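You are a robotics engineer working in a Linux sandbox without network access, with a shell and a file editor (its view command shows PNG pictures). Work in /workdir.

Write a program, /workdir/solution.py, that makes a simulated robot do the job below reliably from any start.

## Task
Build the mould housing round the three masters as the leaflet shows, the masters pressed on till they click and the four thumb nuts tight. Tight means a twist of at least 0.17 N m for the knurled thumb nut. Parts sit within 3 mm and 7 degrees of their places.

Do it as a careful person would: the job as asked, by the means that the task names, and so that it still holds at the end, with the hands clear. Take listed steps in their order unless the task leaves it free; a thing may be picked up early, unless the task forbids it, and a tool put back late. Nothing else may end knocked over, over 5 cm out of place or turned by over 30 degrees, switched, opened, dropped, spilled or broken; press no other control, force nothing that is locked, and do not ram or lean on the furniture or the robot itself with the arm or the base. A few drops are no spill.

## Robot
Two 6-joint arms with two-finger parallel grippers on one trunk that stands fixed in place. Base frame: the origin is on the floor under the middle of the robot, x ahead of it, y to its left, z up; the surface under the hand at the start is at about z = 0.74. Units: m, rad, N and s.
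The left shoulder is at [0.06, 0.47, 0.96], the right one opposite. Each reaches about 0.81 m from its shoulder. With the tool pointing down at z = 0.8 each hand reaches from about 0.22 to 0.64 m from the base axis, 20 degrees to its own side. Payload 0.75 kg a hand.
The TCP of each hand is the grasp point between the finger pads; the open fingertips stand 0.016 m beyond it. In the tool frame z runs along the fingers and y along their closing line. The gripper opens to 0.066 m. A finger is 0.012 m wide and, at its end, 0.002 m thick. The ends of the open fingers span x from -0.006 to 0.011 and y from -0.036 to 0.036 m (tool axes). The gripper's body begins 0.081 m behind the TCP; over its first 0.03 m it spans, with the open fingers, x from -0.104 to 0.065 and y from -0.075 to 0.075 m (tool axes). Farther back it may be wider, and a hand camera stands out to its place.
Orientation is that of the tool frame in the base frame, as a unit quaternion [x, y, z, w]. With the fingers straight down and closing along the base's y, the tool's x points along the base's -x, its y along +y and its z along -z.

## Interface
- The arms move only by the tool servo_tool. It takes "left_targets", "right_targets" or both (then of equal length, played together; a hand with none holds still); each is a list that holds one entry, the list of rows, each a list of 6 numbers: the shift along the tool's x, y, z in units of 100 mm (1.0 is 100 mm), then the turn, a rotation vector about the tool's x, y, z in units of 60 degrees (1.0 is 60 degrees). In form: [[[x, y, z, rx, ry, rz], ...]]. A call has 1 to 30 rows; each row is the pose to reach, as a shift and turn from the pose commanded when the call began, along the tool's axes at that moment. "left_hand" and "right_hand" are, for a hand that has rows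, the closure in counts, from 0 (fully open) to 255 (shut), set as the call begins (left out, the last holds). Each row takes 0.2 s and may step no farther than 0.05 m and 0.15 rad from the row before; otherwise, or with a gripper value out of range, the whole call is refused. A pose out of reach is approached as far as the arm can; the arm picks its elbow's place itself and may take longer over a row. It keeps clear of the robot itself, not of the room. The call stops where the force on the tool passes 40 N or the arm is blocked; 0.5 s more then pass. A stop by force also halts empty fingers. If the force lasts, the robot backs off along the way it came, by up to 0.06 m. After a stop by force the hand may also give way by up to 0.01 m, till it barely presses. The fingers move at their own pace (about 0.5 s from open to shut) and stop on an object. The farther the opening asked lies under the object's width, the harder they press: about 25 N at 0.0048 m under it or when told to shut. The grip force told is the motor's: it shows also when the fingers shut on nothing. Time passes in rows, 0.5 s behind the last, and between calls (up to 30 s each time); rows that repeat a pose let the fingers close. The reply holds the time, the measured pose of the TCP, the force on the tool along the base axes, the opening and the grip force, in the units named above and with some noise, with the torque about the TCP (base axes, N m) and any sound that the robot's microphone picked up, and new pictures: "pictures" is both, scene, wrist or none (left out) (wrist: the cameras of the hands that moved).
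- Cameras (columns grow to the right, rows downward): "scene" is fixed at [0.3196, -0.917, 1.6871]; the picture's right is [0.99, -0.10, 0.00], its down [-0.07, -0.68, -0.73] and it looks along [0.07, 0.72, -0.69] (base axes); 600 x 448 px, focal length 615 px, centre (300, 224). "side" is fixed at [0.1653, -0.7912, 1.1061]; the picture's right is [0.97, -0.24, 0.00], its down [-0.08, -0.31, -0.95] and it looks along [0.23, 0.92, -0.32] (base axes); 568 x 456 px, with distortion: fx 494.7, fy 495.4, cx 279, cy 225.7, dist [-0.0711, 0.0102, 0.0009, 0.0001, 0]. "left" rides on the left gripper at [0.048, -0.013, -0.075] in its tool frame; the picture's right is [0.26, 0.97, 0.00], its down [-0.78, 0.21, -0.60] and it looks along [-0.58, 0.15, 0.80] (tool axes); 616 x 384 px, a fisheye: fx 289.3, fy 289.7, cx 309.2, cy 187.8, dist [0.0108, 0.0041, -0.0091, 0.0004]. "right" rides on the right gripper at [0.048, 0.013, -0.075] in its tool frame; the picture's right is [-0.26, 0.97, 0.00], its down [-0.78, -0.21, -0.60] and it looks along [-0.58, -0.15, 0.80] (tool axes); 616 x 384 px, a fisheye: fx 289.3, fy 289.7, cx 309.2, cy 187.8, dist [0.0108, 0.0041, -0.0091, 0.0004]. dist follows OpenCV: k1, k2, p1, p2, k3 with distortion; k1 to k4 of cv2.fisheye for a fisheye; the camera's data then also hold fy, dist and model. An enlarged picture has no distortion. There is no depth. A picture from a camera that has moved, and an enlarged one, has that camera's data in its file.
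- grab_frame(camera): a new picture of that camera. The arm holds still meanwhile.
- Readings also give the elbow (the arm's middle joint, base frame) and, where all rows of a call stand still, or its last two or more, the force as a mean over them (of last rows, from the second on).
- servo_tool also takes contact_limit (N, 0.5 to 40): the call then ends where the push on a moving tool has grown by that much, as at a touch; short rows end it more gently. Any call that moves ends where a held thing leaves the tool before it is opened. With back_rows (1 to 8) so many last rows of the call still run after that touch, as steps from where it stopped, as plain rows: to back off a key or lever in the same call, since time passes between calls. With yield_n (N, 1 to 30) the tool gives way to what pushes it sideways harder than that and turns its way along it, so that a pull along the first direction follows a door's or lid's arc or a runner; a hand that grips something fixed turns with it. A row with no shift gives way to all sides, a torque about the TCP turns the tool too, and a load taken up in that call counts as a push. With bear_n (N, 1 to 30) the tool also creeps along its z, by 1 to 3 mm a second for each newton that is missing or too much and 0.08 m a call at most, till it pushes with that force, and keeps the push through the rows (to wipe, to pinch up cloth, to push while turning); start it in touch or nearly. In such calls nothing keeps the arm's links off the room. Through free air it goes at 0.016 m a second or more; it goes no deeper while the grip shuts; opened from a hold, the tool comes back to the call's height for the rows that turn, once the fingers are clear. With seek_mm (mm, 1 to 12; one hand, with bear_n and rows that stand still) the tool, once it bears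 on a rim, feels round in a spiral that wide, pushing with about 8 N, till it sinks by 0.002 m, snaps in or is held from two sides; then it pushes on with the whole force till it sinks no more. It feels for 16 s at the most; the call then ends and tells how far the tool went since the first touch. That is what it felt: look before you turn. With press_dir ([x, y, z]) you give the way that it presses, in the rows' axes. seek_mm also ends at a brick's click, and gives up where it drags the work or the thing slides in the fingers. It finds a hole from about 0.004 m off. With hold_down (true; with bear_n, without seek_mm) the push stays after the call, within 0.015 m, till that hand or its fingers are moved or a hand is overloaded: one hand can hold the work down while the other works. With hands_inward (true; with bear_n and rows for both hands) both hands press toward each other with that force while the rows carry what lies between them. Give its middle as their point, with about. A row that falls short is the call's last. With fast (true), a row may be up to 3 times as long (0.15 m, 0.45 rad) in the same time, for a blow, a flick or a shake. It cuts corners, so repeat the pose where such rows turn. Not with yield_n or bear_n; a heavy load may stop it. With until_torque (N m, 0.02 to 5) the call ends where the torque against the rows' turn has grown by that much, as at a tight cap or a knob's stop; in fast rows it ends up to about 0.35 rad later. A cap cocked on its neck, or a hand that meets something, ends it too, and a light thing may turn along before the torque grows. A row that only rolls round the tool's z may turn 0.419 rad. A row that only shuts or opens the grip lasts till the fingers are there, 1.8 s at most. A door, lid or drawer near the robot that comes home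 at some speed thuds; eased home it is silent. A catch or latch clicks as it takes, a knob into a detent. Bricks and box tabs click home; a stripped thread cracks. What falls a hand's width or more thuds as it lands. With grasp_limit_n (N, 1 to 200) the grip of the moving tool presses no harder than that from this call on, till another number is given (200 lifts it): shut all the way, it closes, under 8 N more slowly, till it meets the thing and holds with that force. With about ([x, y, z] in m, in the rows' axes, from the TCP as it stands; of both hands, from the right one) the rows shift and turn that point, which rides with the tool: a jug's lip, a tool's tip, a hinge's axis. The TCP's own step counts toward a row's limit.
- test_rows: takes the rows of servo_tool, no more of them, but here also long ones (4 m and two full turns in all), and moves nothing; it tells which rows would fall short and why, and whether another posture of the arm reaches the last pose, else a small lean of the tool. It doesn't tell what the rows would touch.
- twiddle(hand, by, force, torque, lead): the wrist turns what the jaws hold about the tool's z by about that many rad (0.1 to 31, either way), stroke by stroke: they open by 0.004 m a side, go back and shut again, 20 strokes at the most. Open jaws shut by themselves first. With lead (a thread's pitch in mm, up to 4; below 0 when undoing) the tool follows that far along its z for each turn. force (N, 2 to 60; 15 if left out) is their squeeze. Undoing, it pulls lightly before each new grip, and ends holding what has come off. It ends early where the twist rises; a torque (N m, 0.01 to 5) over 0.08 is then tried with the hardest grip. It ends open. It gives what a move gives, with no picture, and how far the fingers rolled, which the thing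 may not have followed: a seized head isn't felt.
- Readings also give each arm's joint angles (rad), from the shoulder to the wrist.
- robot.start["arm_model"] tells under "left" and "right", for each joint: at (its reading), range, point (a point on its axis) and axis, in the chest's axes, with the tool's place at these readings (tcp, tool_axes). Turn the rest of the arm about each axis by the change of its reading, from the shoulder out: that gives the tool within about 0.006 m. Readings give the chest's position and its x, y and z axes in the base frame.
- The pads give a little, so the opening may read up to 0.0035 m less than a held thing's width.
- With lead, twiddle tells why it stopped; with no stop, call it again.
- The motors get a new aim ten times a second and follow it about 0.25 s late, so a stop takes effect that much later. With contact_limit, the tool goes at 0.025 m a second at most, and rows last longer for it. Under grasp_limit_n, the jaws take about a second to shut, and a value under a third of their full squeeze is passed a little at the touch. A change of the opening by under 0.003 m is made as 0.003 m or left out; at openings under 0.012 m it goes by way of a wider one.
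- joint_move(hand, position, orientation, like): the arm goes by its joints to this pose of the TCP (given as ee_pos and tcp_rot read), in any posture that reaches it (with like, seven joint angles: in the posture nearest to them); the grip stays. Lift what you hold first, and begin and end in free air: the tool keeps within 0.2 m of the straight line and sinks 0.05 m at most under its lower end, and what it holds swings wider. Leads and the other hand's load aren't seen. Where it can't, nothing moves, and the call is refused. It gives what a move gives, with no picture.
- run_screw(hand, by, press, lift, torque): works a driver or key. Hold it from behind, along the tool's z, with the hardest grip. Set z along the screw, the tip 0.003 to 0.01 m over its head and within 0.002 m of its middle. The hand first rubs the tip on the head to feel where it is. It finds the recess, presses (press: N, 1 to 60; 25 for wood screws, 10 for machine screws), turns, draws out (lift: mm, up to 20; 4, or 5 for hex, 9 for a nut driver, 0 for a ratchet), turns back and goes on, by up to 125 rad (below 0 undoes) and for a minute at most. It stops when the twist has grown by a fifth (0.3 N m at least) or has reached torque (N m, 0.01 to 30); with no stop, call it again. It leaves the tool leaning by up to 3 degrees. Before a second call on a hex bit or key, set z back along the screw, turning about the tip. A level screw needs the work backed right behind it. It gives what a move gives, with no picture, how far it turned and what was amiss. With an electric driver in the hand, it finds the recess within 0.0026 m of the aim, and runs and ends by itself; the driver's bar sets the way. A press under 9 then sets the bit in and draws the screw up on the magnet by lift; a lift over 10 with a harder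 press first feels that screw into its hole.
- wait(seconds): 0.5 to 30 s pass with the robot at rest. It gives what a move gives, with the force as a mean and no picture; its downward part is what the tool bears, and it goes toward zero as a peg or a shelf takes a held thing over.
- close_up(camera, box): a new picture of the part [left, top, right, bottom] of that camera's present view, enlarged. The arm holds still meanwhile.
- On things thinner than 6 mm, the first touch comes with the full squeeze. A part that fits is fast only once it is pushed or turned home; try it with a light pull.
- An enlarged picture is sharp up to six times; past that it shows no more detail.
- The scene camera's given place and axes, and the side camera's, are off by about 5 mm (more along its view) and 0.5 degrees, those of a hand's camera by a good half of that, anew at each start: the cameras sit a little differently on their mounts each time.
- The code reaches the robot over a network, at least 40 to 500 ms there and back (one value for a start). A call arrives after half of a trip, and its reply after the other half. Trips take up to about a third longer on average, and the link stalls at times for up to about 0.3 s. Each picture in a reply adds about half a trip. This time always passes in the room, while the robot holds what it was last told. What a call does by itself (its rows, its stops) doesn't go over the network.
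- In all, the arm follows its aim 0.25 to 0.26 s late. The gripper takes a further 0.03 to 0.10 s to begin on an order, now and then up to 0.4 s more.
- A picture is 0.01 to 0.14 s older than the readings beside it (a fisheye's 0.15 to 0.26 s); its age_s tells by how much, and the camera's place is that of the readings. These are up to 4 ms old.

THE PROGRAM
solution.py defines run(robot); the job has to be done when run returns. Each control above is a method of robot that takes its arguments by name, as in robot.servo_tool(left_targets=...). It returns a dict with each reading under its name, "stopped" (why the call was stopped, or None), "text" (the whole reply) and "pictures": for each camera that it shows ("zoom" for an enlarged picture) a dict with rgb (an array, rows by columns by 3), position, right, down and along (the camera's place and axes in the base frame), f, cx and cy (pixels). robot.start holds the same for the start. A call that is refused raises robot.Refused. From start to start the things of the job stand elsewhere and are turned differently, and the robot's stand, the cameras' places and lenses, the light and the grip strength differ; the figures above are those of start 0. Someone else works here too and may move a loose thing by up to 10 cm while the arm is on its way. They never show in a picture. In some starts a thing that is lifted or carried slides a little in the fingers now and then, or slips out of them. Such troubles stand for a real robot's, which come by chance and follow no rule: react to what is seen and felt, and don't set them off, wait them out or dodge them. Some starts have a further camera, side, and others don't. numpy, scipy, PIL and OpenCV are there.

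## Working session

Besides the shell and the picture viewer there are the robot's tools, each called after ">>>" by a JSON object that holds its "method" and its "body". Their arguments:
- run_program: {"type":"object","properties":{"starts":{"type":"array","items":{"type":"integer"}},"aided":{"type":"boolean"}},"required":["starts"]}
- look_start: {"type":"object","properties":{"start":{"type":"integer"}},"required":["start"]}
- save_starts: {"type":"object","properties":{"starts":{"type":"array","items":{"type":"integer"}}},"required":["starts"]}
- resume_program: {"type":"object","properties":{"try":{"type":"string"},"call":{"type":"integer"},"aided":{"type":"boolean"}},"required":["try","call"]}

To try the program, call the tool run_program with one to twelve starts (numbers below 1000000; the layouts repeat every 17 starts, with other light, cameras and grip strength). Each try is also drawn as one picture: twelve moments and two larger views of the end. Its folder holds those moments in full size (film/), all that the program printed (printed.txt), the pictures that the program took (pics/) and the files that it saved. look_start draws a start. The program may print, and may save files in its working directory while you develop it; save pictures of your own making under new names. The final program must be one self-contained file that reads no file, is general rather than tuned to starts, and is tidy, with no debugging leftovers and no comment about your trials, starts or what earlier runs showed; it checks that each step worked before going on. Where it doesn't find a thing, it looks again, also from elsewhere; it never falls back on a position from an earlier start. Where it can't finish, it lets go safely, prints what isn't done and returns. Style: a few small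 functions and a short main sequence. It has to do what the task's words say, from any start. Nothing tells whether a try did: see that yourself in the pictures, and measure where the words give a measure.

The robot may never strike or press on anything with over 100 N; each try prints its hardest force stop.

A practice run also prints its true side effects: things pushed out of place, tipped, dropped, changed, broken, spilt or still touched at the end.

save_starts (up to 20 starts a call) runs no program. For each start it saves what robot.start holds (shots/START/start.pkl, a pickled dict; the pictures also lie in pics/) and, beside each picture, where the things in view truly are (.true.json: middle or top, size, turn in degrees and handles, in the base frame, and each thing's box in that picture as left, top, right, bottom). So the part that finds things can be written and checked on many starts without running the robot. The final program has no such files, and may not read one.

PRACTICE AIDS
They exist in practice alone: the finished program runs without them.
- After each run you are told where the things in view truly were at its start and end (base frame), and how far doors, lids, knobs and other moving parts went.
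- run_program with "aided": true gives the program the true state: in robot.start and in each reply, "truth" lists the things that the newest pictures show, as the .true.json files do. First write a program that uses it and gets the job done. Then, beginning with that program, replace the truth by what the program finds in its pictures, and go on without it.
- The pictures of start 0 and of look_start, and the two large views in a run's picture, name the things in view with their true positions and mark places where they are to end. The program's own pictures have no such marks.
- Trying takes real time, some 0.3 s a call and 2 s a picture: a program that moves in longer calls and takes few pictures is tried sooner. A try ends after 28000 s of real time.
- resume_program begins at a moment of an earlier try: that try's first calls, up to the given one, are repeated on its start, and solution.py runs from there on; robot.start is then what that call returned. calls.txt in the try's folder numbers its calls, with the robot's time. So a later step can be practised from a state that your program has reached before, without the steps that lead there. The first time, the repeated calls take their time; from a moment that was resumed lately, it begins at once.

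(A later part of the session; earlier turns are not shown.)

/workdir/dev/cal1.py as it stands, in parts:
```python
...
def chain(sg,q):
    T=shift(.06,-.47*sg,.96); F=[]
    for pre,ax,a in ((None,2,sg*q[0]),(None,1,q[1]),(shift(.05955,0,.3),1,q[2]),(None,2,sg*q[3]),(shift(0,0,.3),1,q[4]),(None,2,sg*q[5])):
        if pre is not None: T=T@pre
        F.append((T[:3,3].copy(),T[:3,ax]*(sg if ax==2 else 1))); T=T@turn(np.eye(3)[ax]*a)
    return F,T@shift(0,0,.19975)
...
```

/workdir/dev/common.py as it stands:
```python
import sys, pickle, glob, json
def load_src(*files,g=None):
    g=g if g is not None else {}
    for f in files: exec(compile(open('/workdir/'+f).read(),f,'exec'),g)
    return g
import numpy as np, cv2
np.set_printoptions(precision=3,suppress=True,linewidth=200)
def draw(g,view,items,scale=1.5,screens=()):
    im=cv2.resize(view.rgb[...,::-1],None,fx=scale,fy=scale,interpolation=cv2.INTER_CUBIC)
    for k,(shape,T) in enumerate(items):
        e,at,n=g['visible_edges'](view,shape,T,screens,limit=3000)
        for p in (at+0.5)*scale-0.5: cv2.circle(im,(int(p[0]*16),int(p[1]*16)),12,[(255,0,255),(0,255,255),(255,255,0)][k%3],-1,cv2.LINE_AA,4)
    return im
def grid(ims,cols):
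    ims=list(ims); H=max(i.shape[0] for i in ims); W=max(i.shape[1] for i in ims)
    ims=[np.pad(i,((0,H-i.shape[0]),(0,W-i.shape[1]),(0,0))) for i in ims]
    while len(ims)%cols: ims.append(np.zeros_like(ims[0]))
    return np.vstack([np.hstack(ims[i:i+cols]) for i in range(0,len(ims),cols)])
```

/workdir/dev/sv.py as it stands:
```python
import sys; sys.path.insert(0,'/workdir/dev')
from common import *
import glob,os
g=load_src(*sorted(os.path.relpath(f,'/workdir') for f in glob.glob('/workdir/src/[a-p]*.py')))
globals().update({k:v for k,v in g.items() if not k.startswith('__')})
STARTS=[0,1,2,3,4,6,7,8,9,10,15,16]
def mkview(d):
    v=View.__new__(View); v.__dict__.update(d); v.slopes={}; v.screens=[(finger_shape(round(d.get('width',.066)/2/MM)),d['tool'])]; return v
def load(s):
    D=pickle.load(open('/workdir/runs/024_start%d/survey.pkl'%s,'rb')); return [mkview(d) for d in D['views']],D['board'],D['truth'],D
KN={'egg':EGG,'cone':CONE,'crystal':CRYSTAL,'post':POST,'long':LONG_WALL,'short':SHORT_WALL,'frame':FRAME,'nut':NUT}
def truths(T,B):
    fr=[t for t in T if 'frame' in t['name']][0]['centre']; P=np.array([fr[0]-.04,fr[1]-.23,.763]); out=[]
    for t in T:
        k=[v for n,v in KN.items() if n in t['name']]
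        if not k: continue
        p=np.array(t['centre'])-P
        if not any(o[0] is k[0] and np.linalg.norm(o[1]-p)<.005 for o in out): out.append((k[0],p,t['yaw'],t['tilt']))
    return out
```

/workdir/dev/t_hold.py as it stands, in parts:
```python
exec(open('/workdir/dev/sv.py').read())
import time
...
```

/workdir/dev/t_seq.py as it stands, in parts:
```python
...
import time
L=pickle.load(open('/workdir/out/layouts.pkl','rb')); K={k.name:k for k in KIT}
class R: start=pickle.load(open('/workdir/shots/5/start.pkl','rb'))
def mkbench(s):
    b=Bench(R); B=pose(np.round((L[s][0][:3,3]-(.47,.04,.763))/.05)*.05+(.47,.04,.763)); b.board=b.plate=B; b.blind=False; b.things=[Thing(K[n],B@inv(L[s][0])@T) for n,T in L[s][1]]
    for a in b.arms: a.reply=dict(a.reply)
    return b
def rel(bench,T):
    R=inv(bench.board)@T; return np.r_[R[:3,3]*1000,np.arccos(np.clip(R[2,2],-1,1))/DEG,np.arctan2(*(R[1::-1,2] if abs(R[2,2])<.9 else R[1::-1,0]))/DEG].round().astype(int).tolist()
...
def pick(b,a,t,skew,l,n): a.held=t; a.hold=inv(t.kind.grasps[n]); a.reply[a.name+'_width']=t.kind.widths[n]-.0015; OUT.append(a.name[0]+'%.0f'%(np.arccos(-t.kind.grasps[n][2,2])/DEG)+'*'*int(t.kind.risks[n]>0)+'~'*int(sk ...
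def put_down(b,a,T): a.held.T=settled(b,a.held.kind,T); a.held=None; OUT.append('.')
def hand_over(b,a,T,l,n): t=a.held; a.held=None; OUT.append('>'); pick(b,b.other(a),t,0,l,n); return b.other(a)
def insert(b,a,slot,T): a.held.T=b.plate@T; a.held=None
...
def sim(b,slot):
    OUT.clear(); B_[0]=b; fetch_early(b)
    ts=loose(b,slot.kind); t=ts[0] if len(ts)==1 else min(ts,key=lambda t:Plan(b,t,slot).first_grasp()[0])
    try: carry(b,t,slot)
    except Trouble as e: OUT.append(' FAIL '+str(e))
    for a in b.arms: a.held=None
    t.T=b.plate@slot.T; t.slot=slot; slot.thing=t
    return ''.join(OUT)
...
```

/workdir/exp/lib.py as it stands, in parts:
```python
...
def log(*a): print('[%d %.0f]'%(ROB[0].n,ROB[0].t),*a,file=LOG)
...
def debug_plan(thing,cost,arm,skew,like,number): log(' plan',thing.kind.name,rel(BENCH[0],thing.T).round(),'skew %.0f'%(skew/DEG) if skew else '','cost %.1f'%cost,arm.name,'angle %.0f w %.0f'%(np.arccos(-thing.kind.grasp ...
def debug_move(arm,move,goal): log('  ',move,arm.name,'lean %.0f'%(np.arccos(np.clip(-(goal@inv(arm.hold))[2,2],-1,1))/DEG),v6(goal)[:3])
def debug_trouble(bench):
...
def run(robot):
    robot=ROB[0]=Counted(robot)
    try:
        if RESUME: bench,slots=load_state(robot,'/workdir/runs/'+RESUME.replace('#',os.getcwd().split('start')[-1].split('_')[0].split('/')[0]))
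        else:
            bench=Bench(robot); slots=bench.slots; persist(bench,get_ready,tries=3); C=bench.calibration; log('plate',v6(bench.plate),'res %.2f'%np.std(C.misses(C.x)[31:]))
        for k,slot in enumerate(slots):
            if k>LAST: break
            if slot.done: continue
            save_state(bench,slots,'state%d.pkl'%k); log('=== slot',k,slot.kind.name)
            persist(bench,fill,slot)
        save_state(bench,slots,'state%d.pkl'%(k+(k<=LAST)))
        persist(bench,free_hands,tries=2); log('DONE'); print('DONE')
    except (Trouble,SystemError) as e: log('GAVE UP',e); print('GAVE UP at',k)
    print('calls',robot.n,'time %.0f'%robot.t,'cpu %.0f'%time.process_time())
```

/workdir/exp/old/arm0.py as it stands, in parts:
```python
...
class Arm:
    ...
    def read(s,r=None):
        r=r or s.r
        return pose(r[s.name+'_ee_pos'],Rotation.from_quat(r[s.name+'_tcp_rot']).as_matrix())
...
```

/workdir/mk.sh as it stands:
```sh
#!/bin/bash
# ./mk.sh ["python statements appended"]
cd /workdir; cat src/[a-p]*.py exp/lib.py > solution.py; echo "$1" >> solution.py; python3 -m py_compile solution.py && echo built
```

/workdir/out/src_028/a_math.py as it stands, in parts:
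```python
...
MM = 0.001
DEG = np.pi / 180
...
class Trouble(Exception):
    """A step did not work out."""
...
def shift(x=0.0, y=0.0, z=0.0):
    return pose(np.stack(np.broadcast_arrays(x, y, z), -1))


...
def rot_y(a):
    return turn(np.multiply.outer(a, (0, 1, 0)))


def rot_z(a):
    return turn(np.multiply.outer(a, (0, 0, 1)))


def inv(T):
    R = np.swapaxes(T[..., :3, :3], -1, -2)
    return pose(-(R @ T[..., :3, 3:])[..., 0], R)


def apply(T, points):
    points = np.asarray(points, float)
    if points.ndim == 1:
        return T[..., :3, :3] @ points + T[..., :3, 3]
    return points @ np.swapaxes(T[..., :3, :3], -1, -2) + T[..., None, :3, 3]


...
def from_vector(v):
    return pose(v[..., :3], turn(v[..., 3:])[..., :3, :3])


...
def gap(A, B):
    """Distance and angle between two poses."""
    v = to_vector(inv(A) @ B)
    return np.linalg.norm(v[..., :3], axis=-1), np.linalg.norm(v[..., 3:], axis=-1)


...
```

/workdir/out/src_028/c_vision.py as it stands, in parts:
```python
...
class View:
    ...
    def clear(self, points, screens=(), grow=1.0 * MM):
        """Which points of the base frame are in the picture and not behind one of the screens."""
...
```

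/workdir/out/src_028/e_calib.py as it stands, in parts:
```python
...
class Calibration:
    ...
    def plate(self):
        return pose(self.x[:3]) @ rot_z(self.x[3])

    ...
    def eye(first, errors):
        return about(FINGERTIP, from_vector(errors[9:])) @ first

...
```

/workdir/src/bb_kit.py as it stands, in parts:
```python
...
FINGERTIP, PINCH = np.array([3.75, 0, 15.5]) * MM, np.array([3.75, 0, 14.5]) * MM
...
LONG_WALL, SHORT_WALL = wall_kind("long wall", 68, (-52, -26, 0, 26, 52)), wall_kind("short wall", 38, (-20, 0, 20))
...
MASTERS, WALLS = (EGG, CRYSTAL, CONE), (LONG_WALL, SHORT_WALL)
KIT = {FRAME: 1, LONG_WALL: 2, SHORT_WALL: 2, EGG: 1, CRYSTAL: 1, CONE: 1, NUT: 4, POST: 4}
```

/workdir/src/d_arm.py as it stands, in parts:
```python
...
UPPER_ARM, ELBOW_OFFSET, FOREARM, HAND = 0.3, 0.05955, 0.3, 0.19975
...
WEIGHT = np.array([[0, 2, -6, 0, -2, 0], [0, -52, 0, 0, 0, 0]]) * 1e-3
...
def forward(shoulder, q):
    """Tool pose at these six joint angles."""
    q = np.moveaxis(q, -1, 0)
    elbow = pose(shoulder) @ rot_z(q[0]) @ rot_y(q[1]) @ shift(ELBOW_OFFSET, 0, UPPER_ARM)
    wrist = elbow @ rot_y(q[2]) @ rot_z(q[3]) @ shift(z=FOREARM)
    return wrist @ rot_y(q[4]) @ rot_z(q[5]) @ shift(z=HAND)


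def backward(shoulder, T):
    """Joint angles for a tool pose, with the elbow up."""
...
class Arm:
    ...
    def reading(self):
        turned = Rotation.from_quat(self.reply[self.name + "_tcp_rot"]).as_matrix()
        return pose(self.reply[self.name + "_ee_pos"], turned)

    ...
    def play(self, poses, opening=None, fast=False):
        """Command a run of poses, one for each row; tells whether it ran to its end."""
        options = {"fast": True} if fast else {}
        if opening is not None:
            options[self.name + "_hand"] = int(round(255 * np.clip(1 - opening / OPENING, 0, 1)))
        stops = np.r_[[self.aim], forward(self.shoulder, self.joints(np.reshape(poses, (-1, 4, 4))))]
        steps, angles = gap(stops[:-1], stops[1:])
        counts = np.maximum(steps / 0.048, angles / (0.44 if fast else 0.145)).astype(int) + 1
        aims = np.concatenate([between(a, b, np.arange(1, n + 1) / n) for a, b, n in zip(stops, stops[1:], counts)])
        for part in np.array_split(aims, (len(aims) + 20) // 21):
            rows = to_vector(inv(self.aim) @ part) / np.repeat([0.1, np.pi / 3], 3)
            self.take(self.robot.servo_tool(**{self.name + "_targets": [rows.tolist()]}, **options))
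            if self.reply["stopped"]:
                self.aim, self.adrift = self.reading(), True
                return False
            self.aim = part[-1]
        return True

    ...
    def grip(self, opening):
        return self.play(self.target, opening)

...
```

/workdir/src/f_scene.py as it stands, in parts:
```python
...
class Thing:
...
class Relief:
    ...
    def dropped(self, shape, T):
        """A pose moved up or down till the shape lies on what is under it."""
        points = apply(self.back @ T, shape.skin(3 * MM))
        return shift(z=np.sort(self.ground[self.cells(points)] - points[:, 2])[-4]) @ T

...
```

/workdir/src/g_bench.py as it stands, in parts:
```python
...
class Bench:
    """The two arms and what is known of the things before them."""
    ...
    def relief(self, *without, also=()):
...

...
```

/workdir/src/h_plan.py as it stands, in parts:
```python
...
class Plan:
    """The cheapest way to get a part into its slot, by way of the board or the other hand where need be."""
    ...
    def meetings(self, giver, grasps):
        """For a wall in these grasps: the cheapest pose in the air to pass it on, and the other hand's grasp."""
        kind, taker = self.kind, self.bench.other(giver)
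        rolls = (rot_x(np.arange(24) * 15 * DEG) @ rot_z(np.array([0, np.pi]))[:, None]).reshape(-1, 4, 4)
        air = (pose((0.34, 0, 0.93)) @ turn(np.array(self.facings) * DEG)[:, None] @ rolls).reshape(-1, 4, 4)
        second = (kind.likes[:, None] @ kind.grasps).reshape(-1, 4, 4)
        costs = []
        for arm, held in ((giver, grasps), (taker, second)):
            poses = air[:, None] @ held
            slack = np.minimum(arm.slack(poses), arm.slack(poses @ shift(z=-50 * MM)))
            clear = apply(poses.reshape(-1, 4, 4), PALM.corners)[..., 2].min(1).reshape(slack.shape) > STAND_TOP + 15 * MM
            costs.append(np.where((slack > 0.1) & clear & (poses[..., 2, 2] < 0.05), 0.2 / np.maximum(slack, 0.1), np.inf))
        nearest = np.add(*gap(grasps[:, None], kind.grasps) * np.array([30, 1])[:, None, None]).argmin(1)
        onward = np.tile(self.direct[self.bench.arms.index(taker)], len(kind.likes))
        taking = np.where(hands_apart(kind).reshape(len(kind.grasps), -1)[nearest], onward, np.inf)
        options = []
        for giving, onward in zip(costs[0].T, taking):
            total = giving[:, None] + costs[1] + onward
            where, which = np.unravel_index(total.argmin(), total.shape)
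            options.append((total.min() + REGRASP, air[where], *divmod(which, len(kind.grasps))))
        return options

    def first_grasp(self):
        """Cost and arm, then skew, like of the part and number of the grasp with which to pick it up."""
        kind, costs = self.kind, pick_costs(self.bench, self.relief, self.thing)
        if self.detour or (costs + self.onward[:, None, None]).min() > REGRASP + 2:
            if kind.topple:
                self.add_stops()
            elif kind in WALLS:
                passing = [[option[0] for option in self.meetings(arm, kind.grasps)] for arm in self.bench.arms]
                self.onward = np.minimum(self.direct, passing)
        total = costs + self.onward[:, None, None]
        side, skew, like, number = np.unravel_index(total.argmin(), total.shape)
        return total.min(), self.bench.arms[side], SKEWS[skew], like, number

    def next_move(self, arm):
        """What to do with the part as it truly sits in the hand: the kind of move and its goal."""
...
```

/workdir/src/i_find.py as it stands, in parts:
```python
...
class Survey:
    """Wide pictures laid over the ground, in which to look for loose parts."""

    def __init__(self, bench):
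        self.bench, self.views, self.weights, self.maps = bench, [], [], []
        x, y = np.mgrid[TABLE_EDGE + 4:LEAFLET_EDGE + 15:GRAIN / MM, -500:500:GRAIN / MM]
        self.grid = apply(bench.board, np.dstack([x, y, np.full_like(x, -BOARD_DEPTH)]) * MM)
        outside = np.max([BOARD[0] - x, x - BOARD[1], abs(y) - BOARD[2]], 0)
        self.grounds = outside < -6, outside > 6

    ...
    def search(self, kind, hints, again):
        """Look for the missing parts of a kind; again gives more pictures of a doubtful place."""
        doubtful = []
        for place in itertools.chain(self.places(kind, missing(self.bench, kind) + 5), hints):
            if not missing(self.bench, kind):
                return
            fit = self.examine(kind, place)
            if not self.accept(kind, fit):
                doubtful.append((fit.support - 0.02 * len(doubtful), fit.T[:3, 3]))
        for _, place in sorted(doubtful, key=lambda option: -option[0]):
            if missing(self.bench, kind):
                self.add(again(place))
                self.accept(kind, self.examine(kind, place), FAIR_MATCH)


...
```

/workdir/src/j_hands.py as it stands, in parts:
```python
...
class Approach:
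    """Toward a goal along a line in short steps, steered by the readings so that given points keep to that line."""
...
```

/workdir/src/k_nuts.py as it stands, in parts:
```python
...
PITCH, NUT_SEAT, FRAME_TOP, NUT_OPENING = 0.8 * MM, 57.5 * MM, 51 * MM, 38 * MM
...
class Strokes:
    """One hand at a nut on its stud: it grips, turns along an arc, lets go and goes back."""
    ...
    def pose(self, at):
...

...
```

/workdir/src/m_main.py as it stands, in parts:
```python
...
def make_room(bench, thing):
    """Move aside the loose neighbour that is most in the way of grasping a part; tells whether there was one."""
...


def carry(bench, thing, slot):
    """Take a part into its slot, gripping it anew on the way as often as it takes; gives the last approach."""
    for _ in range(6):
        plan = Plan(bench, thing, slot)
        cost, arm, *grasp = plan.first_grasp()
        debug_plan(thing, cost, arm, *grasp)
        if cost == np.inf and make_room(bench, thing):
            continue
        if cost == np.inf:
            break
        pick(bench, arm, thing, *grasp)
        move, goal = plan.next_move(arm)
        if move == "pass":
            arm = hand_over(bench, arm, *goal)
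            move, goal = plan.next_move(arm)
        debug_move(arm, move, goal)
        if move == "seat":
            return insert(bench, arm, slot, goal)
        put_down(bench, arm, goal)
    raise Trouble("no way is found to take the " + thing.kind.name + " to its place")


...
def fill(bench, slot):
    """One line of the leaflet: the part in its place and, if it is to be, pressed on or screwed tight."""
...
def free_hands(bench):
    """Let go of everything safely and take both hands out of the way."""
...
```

```bash
cd /workdir; cat > dev/t_flat.py <<'E'
__name__='x'
exec(open('/workdir/dev/t_seq.py').read())
rng=np.random.default_rng(0)
for s in (0,10):
  for n in range(8):
    b=mkbench(s); k=7+n%4
    b.things=[Thing(sl.kind,b.plate@sl.T) for sl in b.slots[:k]]
    for t,sl in zip(b.things,b.slots): t.slot=sl; sl.thing=t
    kind=b.slots[k].kind
    p=(rng.uniform(-150,-110),rng.uniform(-250,250)) if n%2 else (rng.uniform(-50,40),rng.choice([-1,1])*rng.uniform(140,160))
    T=b.board@shift(p[0]*MM,p[1]*MM,0)@rot_z(rng.uniform(0,6.3) if n%2 else np.pi/2+rng.uniform(-.3,.3))@rot_y(np.pi/2); T=b.relief().dropped(kind.shape,T)
    b.things.append(Thing(kind,T)); t0=time.time(); print(s,rel(b,T),sim(b,b.slots[k]),'%.1fs'%(time.time()-t0),flush=True)
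E
(python3 dev/t_flat.py > out/flat.txt 2>&1 &) ; timeout 560 python3 dev/t_seq.py 10 16 2 0 5 8 13; cat out/flat.txt
```

```text
10  egg(8)r60. egg(1)l15 | crys(8)r45. crys(2)l15 | cone(3)l30 | post(7)l40* | post(2)l15 | post(2)l30 | post(4)l40 | long(10)r30>l40 | long(10)r40~>l15 | shor(6)r15>l15 | shor(9)r15>l40 | fram(2)l15 | nut(4)l40 | nut(3)l30 | nut(2)r30 | nut(6)r30. nut(1)l15 32s
16  nut(7)l30. egg(1)l15 | crys(2)l15 | cone(10)r75. cone(3)l30 | post(7)l40* | post(2)l15 | post(2)l30 | post(4)l40 | long(10)r30>l40 | long(10)r40~>l15 | shor(6)r15>l15 | shor(9)r15>l40 | fram(2)l15 | nut(4)l40 | nut(2)l15 | nut(2)r30 | nut(8)r130. nut(4)l40 14s
2  nut(5)l30. egg(6)l45 | crys(1)l0 | cone(7)l60. cone(1)l15 | post(2)l30 | post(1)l0 | post(1)l15 | post(0)l0 | long(6)r15>l15 | long(6)r40>l0 | shor(3)l30 | shor(6)r15>l15 | fram(1)l0 | nut(2)l30 | nut(2)l15 | nut(2)r30 | nut(5)r30. nut(1)l0 11s
0  egg(7)l60. egg(1)l15 | crys(6)r45. crys(1)l15 | cone(8)l75. cone(1)l15 | post(4)r40 | post(1)l15 | post(1)l15 | post(5)l50 | long(4)r30 | long(2)r15 | shor(6)r15>l15 | shor(1)r15 | fram(2)l0 | nut(1)r15 | nut(2)l30 | nut(1)r15 | nut(3)r30 14s
0 [7, 141, -10, 90, 73]  long(10)l90*>r30 7.4s
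0 [-117, 206, -10, 90, -141]  long(8)l90*>r15 0.7s
0 [16, -151, 0, 90, 105]  shor(7)r90*>l15 4.8s
0 [-117, -249, 2, 90, -51]  shor(9)r90*>l30 0.6s
0 [-47, 144, -10, 90, 102]  long(10)l90*>r30 0.8s
0 [-128, -100, -10, 90, 153]  long(7)r90*>l15 0.8s
0 [-47, 142, -10, 90, 96]  shor(inf)[-47, 142, -10, 90, 96] FAIL no way is found to take the short wall to its place 0.5s
0 [-124, 58, -10, 90, 138]  shor(8)l90*>r15 0.5s
10 [40, 154, -10, 90, 95]  long(inf)[40, 154, -10, 90, 95] FAIL no way is found to take the long wall to its place 0.6s
10 [-122, -56, 2, 90, 49]  long(inf)[-122, -56, 2, 90, 49] FAIL no way is found to take the long wall to its place 0.8s
10 [15, 151, -10, 90, 83]  shor(inf)[15, 151, -10, 90, 83] FAIL no way is found to take the short wall to its place 0.4s
10 [-131, 195, -10, 90, -23]  shor(inf)[-131, 195, -10, 90, -23] FAIL no way is found to take the short wall to its place 0.4s
10 [-18, 146, -10, 90, 93]  long(inf)[-18, 146, -10, 90, 93] FAIL no way is found to take the long wall to its place 0.6s
10 [-136, -54, -10, 90, -39]  long(8)r90*>l15 0.8s
10 [-30, 152, -10, 90, 76]  shor(inf)[-30, 152, -10, 90, 76] FAIL no way is found to take the short wall to its place 0.4s
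10 [-117, 144, -10, 90, 86]  shor(inf)[-117, 144, -10, 90, 86] FAIL no way is found to take the short wall to its place 0.5sTraceback (most recent call last):
  File "/workdir/dev/t_seq.py", line 29, in <module>
    b=mkbench(s); t0=time.time(); print(s,' |'.join(sim(b,slot) for slot in b.slots),'%.0fs'%(time.time()-t0),flush=True)
  File "/workdir/dev/t_seq.py", line 6, in mkbench
    b=Bench(R); B=pose(np.round((L[s][0][:3,3]-(.47,.04,.763))/.05)*.05+(.47,.04,.763)); b.board=b.plate=B; b.blind=False; b.things=[Thing(K[n],B@inv(L[s][0])@T) for n,T in L[s][1]]
                                 ~^^^
KeyError: 5
```

```bash
cd /workdir; python3 - <<'E'
import sys; sys.path.insert(0,'dev'); from ed import *
f='src/h_plan.py'
sub(f,"onward = np.tile(self.direct[self.bench.arms.index(taker)], len(kind.likes))","onward = np.tile(self.onward[self.bench.arms.index(taker)], len(kind.likes))")
sub(f,"""            elif kind in WALLS:
                passing""","""            for _ in range(2 * (kind in WALLS)):
                passing""")
f='src/m_main.py'
cut(f,"    for _ in range(6):\n        plan = Plan(bench, thing, slot)",'    raise Trouble("no way is found','''    for _ in range(7):
        if not any(arm.held for arm in bench.arms):
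            plan = Plan(bench, thing, slot)
            cost, arm, *grasp = plan.first_grasp()
            debug_plan(thing, cost, arm, *grasp)
            if cost == np.inf and make_room(bench, thing):
                continue
            if cost == np.inf:
                break
            pick(bench, arm, thing, *grasp)
        move, goal = plan.next_move(arm)
        debug_move(arm, move, goal)
        if move == "seat":
            return insert(bench, arm, slot, goal)
        if move == "pass":
            arm = hand_over(bench, arm, *goal)
        else:
            put_down(bench, arm, goal)
''')
sub('exp/lib.py',"def debug_move(arm,move,goal): log(","def debug_move(arm,move,goal): goal=goal[0] if move=='pass' else goal; log(")
E
./mk.sh; (python3 dev/t_flat.py > out/flat.txt 2>&1 &) ; timeout 560 python3 dev/t_seq.py ; cat out/flat.txt
```

```text
built
0  egg(7)l60. egg(1)l15 | crys(6)r45. crys(1)l15 | cone(8)l75. cone(1)l15 | post(4)r40 | post(1)l15 | post(1)l15 | post(5)l50 | long(4)r30 | long(2)r15 | shor(6)r15>l15 | shor(1)r15 | fram(2)l0 | nut(1)r15 | nut(2)l30 | nut(1)r15 | nut(3)r30 22s
1  egg(7)l60. egg(1)l0 | crys(8)l75. crys(1)l15 | cone(1)l15 | post(4)l40 | post(1)l15 | post(1)l15 | post(0)l0 | long(4)r30 | long(2)r15 | shor(6)r15>l15 | shor(1)r15 | fram(2)l0 | nut(1)r15 | nut(1)l15 | nut(1)r15 | nut(2)l30 9s
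2  nut(5)l30. egg(6)l45 | crys(1)l0 | cone(7)l60. cone(1)l15 | post(2)l30 | post(1)l0 | post(1)l15 | post(0)l0 | long(6)r15>l15 | long(6)r40>l0 | shor(3)l30 | shor(6)r15>l15 | fram(1)l0 | nut(2)l30 | nut(2)l15 | nut(2)r30 | nut(5)r30. nut(1)l0 16s
3  egg(1)l15 | crys(7)r45. crys(2)l15 | cone(9)r75. cone(2)r30 | post(7)l40* | post(4)l40 | post(5)l50 | post(7)l50~ | long(8)r0>l30 | long(3)r30 | shor(6)r15>l15 | shor(2)r30 | fram(2)l15 | nut(2)r30 | nut(3)l40 | nut(1)r15 | nut(4)r40 20s
4  egg(7)l60. egg(1)l0 | crys(1)l0 | cone(7)l75. cone(1)l15 | post(2)l30 | post(2)l30 | post(4)l50 | post(6)l60. post(0)l0 | long(6)r15>l15 | long(3)r30 | shor(3)l40 | shor(2)r30 | fram(1)l0 | nut(2)l30 | nut(4)l40 | nut(1)r15 | nut(6)r50 12s
6  egg(1)l15 | crys(9)l60. crys(1)l15 | cone(1)l15 | post(2)r30 | post(1)l15 | post(1)l15 | post(5)l50 | long(4)r30 | long(2)r15 | shor(6)r15>l15 | shor(1)r15 | fram(2)l0 | nut(1)r15 | nut(1)l15 | nut(1)r15 | nut(3)r30 4s
7  egg(8)l60. egg(1)l0 | crys(1)l15 | cone(9)r75. cone(1)r15 | post(4)l40 | post(1)l15 | post(1)l15 | post(0)l0 | long(4)r30 | long(2)r15 | shor(6)r15>l15 | shor(1)r15 | fram(2)l0 | nut(2)r15 | nut(1)l15 | nut(1)r15 | nut(3)r30 6s
8  egg(7)l75. egg(1)l0 | crys(6)l45. crys(1)l15 | cone(10)l75. cone(1)l15 | post(2)r30 | post(1)l15 | post(1)r15 | post(5)l50 | long(4)r30 | long(2)r15 | shor(6)r15>l15 | shor(1)r15 | fram(2)l0 | nut(1)r15 | nut(2)l30 | nut(1)r15 | nut(13)l90. nut(3)l40 11s
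9  egg(8)r75. egg(1)l0 | crys(6)l60. crys(1)l15 | cone(8)l60. cone(1)l15 | post(2)r15 | post(1)l15 | post(1)l15 | post(4)l50 | long(4)r30 | long(2)r15 | shor(6)r15>l15 | shor(1)r15 | fram(2)l0 | nut(1)r15 | nut(1)l15 | nut(1)r15 | nut(3)r30 7s
10  egg(8)r60. egg(1)l15 | crys(8)r45. crys(2)l15 | cone(3)l30 | post(7)l40* | post(2)l15 | post(2)l30 | post(4)l40 | long(10)r30>l40 | long(10)r40~>l15 | shor(6)r15>l15 | shor(9)r15>l40 | fram(2)l15 | nut(4)l40 | nut(3)l30 | nut(2)r30 | nut(6)r30. nut(1)l15 14s
11  egg(8)l60. egg(1)l15 | crys(1)l15 | cone(7)l60. cone(1)l15 | post(4)l40 | post(1)l15 | post(5)l50 | post(4)l50 | long(4)r30 | long(2)r15 | shor(6)r15>l15 | shor(1)r15 | fram(2)l0 | nut(1)r15 | nut(1)l15 | nut(1)r15 | nut(3)r30 7s
15  post(7)l50. egg(7)l45 | crys(7)l60. crys(1)l15 | cone(1)l15 | post(3)r30 | post(1)l15 | post(1)l15 | post(0)l0 | long(4)r30 | long(2)r15 | shor(6)r15>l15 | shor(1)r15 | fram(2)l0 | nut(1)r15 | nut(1)l15 | nut(1)r15 | nut(4)r30 8s
16  nut(7)l30. egg(1)l15 | crys(2)l15 | cone(10)r75. cone(3)l30 | post(7)l40* | post(2)l15 | post(2)l30 | post(4)l40 | long(10)r30>l40 | long(10)r40~>l15 | shor(6)r15>l15 | shor(9)r15>l40 | fram(2)l15 | nut(4)l40 | nut(2)l15 | nut(2)r30 | nut(8)r130. nut(4)l40 14s
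22  egg(1)l15 | crys(7)l60. crys(1)l15 | cone(1)l15 | post(4)r40 | post(1)l15 | post(1)l15 | post(4)l40 | long(4)r30 | long(2)r15 | shor(6)r15>l15 | shor(1)r15 | fram(2)l0 | nut(2)r15 | nut(1)l15 | nut(2)l30 | nut(4)r40 5s
29  egg(7)l60. egg(1)l0 | crys(1)l0 | cone(9)l75. cone(1)l15 | post(2)l30 | post(1)l0 | post(1)l15 | post(0)l0 | long(6)r15>l15 | long(3)r30 | shor(3)l40 | shor(2)r30 | fram(1)l0 | nut(2)r30 | nut(3)l15 | nut(1)r15 | nut(4)l50 7s
30  nut(6)l40. egg(9)r120. egg(6)l45 | crys(7)l60. crys(1)l15 | cone(10)l75. cone(1)l15 | post(2)r30 | post(1)l15 | post(1)l15 | post(0)l0 | long(4)r30 | long(2)r15 | shor(6)r15>l15 | shor(1)r15 | fram(2)l0 | nut(2)r15 | nut(1)l15 | nut(1)r15 | nut(3)r30 8s
31  egg(7)r75. egg(1)l0 | crys(1)l0 | cone(7)l60. cone(1)l15 | post(2)l30 | post(1)l0 | post(1)l15 | post(4)l40 | long(6)r15>l15 | long(3)r30 | shor(3)l40 | shor(2)r30 | fram(1)l0 | nut(2)l30 | nut(5)r15. nut(1)l0 | nut(1)r15 | nut(6)r40. nut(0)l0 11s
0 [7, 141, -10, 90, 73]  long(10)l90*>r30 8.5s
0 [-117, 206, -10, 90, -141]  long(8)l90*>r15 1.4s
0 [16, -151, 0, 90, 105]  shor(7)r90*>l15 4.4s
0 [-117, -249, 2, 90, -51]  shor(9)r90*>l30 0.8s
0 [-47, 144, -10, 90, 102]  long(10)l90*>r30 1.4s
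0 [-128, -100, -10, 90, 153]  long(7)r90*>l15 1.4s
0 [-47, 142, -10, 90, 96]  shor(12)l90*>r60>l0 1.1s
0 [-124, 58, -10, 90, 138]  shor(8)l90*>r15 0.7s
10 [40, 154, -10, 90, 95]  long(19)l90*>r68>l40 1.5s
10 [-122, -56, 2, 90, 49]  long(12)l90*>r60>l15 1.4s
10 [15, 151, -10, 90, 83]  shor(15)l90*>r68>l15 1.1s
10 [-131, 195, -10, 90, -23]  shor(15)l90*>r68>l40 1.0s
10 [-18, 146, -10, 90, 93]  long(16)l90*>r0>l40 1.8s
10 [-136, -54, -10, 90, -39]  long(8)r90*>l15 1.3s
10 [-30, 152, -10, 90, 76]  shor(12)l90*>r15>l15 0.8s
10 [-117, 144, -10, 90, 86]  shor(15)l90*>r68>l40 0.9s
```

```bash
cd /workdir; cat > dev/t_fake.py <<'E'
"""kinematic fake robot: catches Python errors and estimates sim time"""
__name__='x'
exec(open('/workdir/dev/sv.py').read())
import time
L=pickle.load(open('/workdir/out/layouts.pkl','rb')); K={k.name:k for k in KIT}
class Fake:
    class Refused(Exception): pass
    def __init__(s):
        s.start=pickle.load(open('/workdir/shots/5/start.pkl','rb')); s.r={k:v for k,v in s.start.items() if k!='pictures'}; s.r['text']=''; s.r['stopped']=None; s.t=0; s.n=0; s.grip={}
        s.T={n:pose(s.r[n+'_ee_pos'],Rotation.from_quat(s.r[n+'_tcp_rot']).as_matrix()) for n in('left','right')}
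    def out(s):
        for n in s.T:
            T=s.T[n]; a=s.b.arms[n=='right']; q=backward(a.shoulder,T); reach=np.hypot(*(T[:3,3]-HAND*T[:3,2]-a.shoulder)[:2]); T=forward(a.shoulder,q-(WEIGHT[0]+reach*WEIGHT[1]))
            s.r[n+'_force']=[0,0,0]
            if s.r[n+'_width']<.001 and s.pressing:
                lo=s.b.plate[2,3]+FRAME_TOP+.004-apply(T,FINGERTIP)[2]
                if lo>0: T=shift(z=lo)@T; s.r[n+'_force']=[0,0,22]
            s.r[n+'_ee_pos']=T[:3,3]; s.r[n+'_tcp_rot']=Rotation.from_matrix(T[:3,:3]).as_quat(); s.r[n+'_moment']=[0,0,.11+np.clip((s.slot.turned/DEG-2150)*.002,0,.3)+np.random.randn()*.02]
        s.n+=1; s.r['text']='heard: snap'; return dict(s.r)
    def servo_tool(s,fast=False,**kw):
        for n in s.T:
            if n+'_targets' in kw:
                rows=np.array(kw[n+'_targets'][0])*np.repeat([.1,np.pi/3],3); P=np.r_[[np.eye(4)],from_vector(rows)]; d,a=gap(P[:-1],P[1:])
                assert len(rows)<=30 and d.max()<.05*(1+2*fast) and a.max()<.15*(1+2*fast),(d,a); assert (np.linalg.norm(np.diff(rows[:,3:],axis=0),axis=1)<1).all(),'wrap'
                s.T[n]=s.T[n]@P[-1]; s.t+=.2*len(rows)+.8
            if n+'_hand' in kw: s.r[n+'_width']=max(.066*(1-kw[n+'_hand']/255),s.grip.get(n,0))
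        return s.out()
    def joint_move(s,hand,position,orientation,like): s.T[hand]=pose(position,Rotation.from_quat(orientation).as_matrix()); return s.out()
for name in 'fit step plate turn wrench stock plan move trouble'.split(): g['debug_'+name]=lambda *a:0
_pick,_close,_hd,_lg,_tight=pick,close_on,hold_down,let_go,Strokes.tighten
def close_on(arm,thing,like,number): arm.robot.grip[arm.name]=thing.kind.widths[number]-.0015; _close(arm,thing,like,number); arm.robot.grip[arm.name]=0
def hold_down(b,arm,sweep): b.robot.pressing=True; return _hd(b,arm,sweep)
def tighten(s):
    r=s.arm.robot; r.grip[s.arm.name]=.0221; t=r.t; _tight(s); r.grip[s.arm.name]=0; r.pressing=False; print('   nut',s.arm.name,'span %.0f pace %.0f turned %.0f time %.0f'%(s.span/DEG,s.pace/DEG,s.slot.turned/DEG,r.t-t))
Strokes.tighten=tighten
_unv=unveiling
def unveiling(arm,T,p): U=_unv(arm,T,p); print('   unveil %.0f'%(gap(T,U)[0]*1000),end=''); return U
_sink=Approach.sink
Approach.sink=lambda s,level,step=3*MM:_sink(s,max(level,0),step)
g.update(sight=lambda *a,**k:True,look_at_slot=lambda *a:0,close_on=close_on,hold_down=hold_down,unveiling=unveiling)
for s in map(int,sys.argv[1:]):
    r=Fake(); b=r.b=Bench(r); r.pressing=False; B=pose(np.round((L[s][0][:3,3]-(.47,.04,.763))/.05)*.05+(.47,.04,.763)); b.board=b.plate=B; b.blind=False; b.things=[Thing(K[n],B@inv(L[s][0])@T) for n,T in L[s][1]]
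    if s==1: t=[t for t in b.things if t.kind is SHORT_WALL][0]; t.T=b.board@shift(-.12,-.05,-.01)@rot_y(np.pi/2)
    r.slot=b.slots[0]; b.things,keep=[],b.things; free_hands(b); b.things=keep
    for k,slot in enumerate(b.slots):
        r.slot=slot
        try: fill(b,slot)
        except Trouble as e: print(s,k,'TROUBLE',e); raise
        if k in(11,15): print(s,'slot',k,'calls',r.n,'time %.0f'%r.t,flush=True)
    free_hands(b)
E
timeout 560 python3 dev/t_fake.py 0 1 2 3 10 2>&1 | tail -50
```

```text
0 slot 11 calls 475 time 691
   unveil 5   nut right span 128 pace 12 turned 2281 time 143
   unveil 25   nut left span 167 pace 23 turned 2282 time 101
   unveil 5   nut right span 167 pace 23 turned 2291 time 101
   unveil 25   nut left span 167 pace 23 turned 2291 time 93
0 slot 15 calls 804 time 1409
1 slot 11 calls 462 time 651
   unveil 5   nut right span 128 pace 12 turned 2281 time 142
   unveil 5   nut left span 167 pace 23 turned 2282 time 101
   unveil 5   nut right span 167 pace 23 turned 2291 time 99
   unveil 25   nut left span 167 pace 23 turned 2282 time 92
1 slot 15 calls 788 time 1343
2 slot 11 calls 468 time 692
   unveil 0   nut right span 50 pace 8 turned 2268 time 314
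   unveil 15   nut left span 167 pace 23 turned 2291 time 102
   unveil 0   nut right span 100 pace 8 turned 2279 time 225
   unveil 10   nut left span 167 pace 23 turned 2291 time 93
2 slot 15 calls 936 time 1692
3 slot 11 calls 469 time 709
   unveil 0   nut right span 98 pace 9 turned 2296 time 218
   unveil 30   nut left span 120 pace 19 turned 2280 time 120
   unveil 5   nut right span 158 pace 19 turned 2309 time 105
   unveil 30   nut left span 167 pace 23 turned 2291 time 97
3 slot 15 calls 833 time 1514
10 slot 11 calls 488 time 755
   unveil 30   nut right span 47 pace 8 turned 2286 time 337
   unveil 25   nut left span 117 pace 12 turned 2293 time 146
   unveil 0   nut right span 92 pace 9 turned 2283 time 219
   unveil 5   nut left span 167 pace 23 turned 2291 time 95
10 slot 15 calls 978 time 1810
```

```bash
cd /workdir; python3 - <<'E'
import sys; sys.path.insert(0,'dev'); from ed import *
sub('src/i_find.py','''        doubtful = []
        for place in itertools.chain(''','''        doubtful = []
        for view in self.views:
            view.slopes.clear()
        for place in itertools.chain(''')
E
python3 /tmp/m.py | tail -3; ./mk.sh "MAXTROUBLE=6"; rm -rf out/src_030; cp -r src out/src_030
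```

```text
peak MB 244.208 :	  149868 kB
RssFile:
34.062336 16.632
built
```

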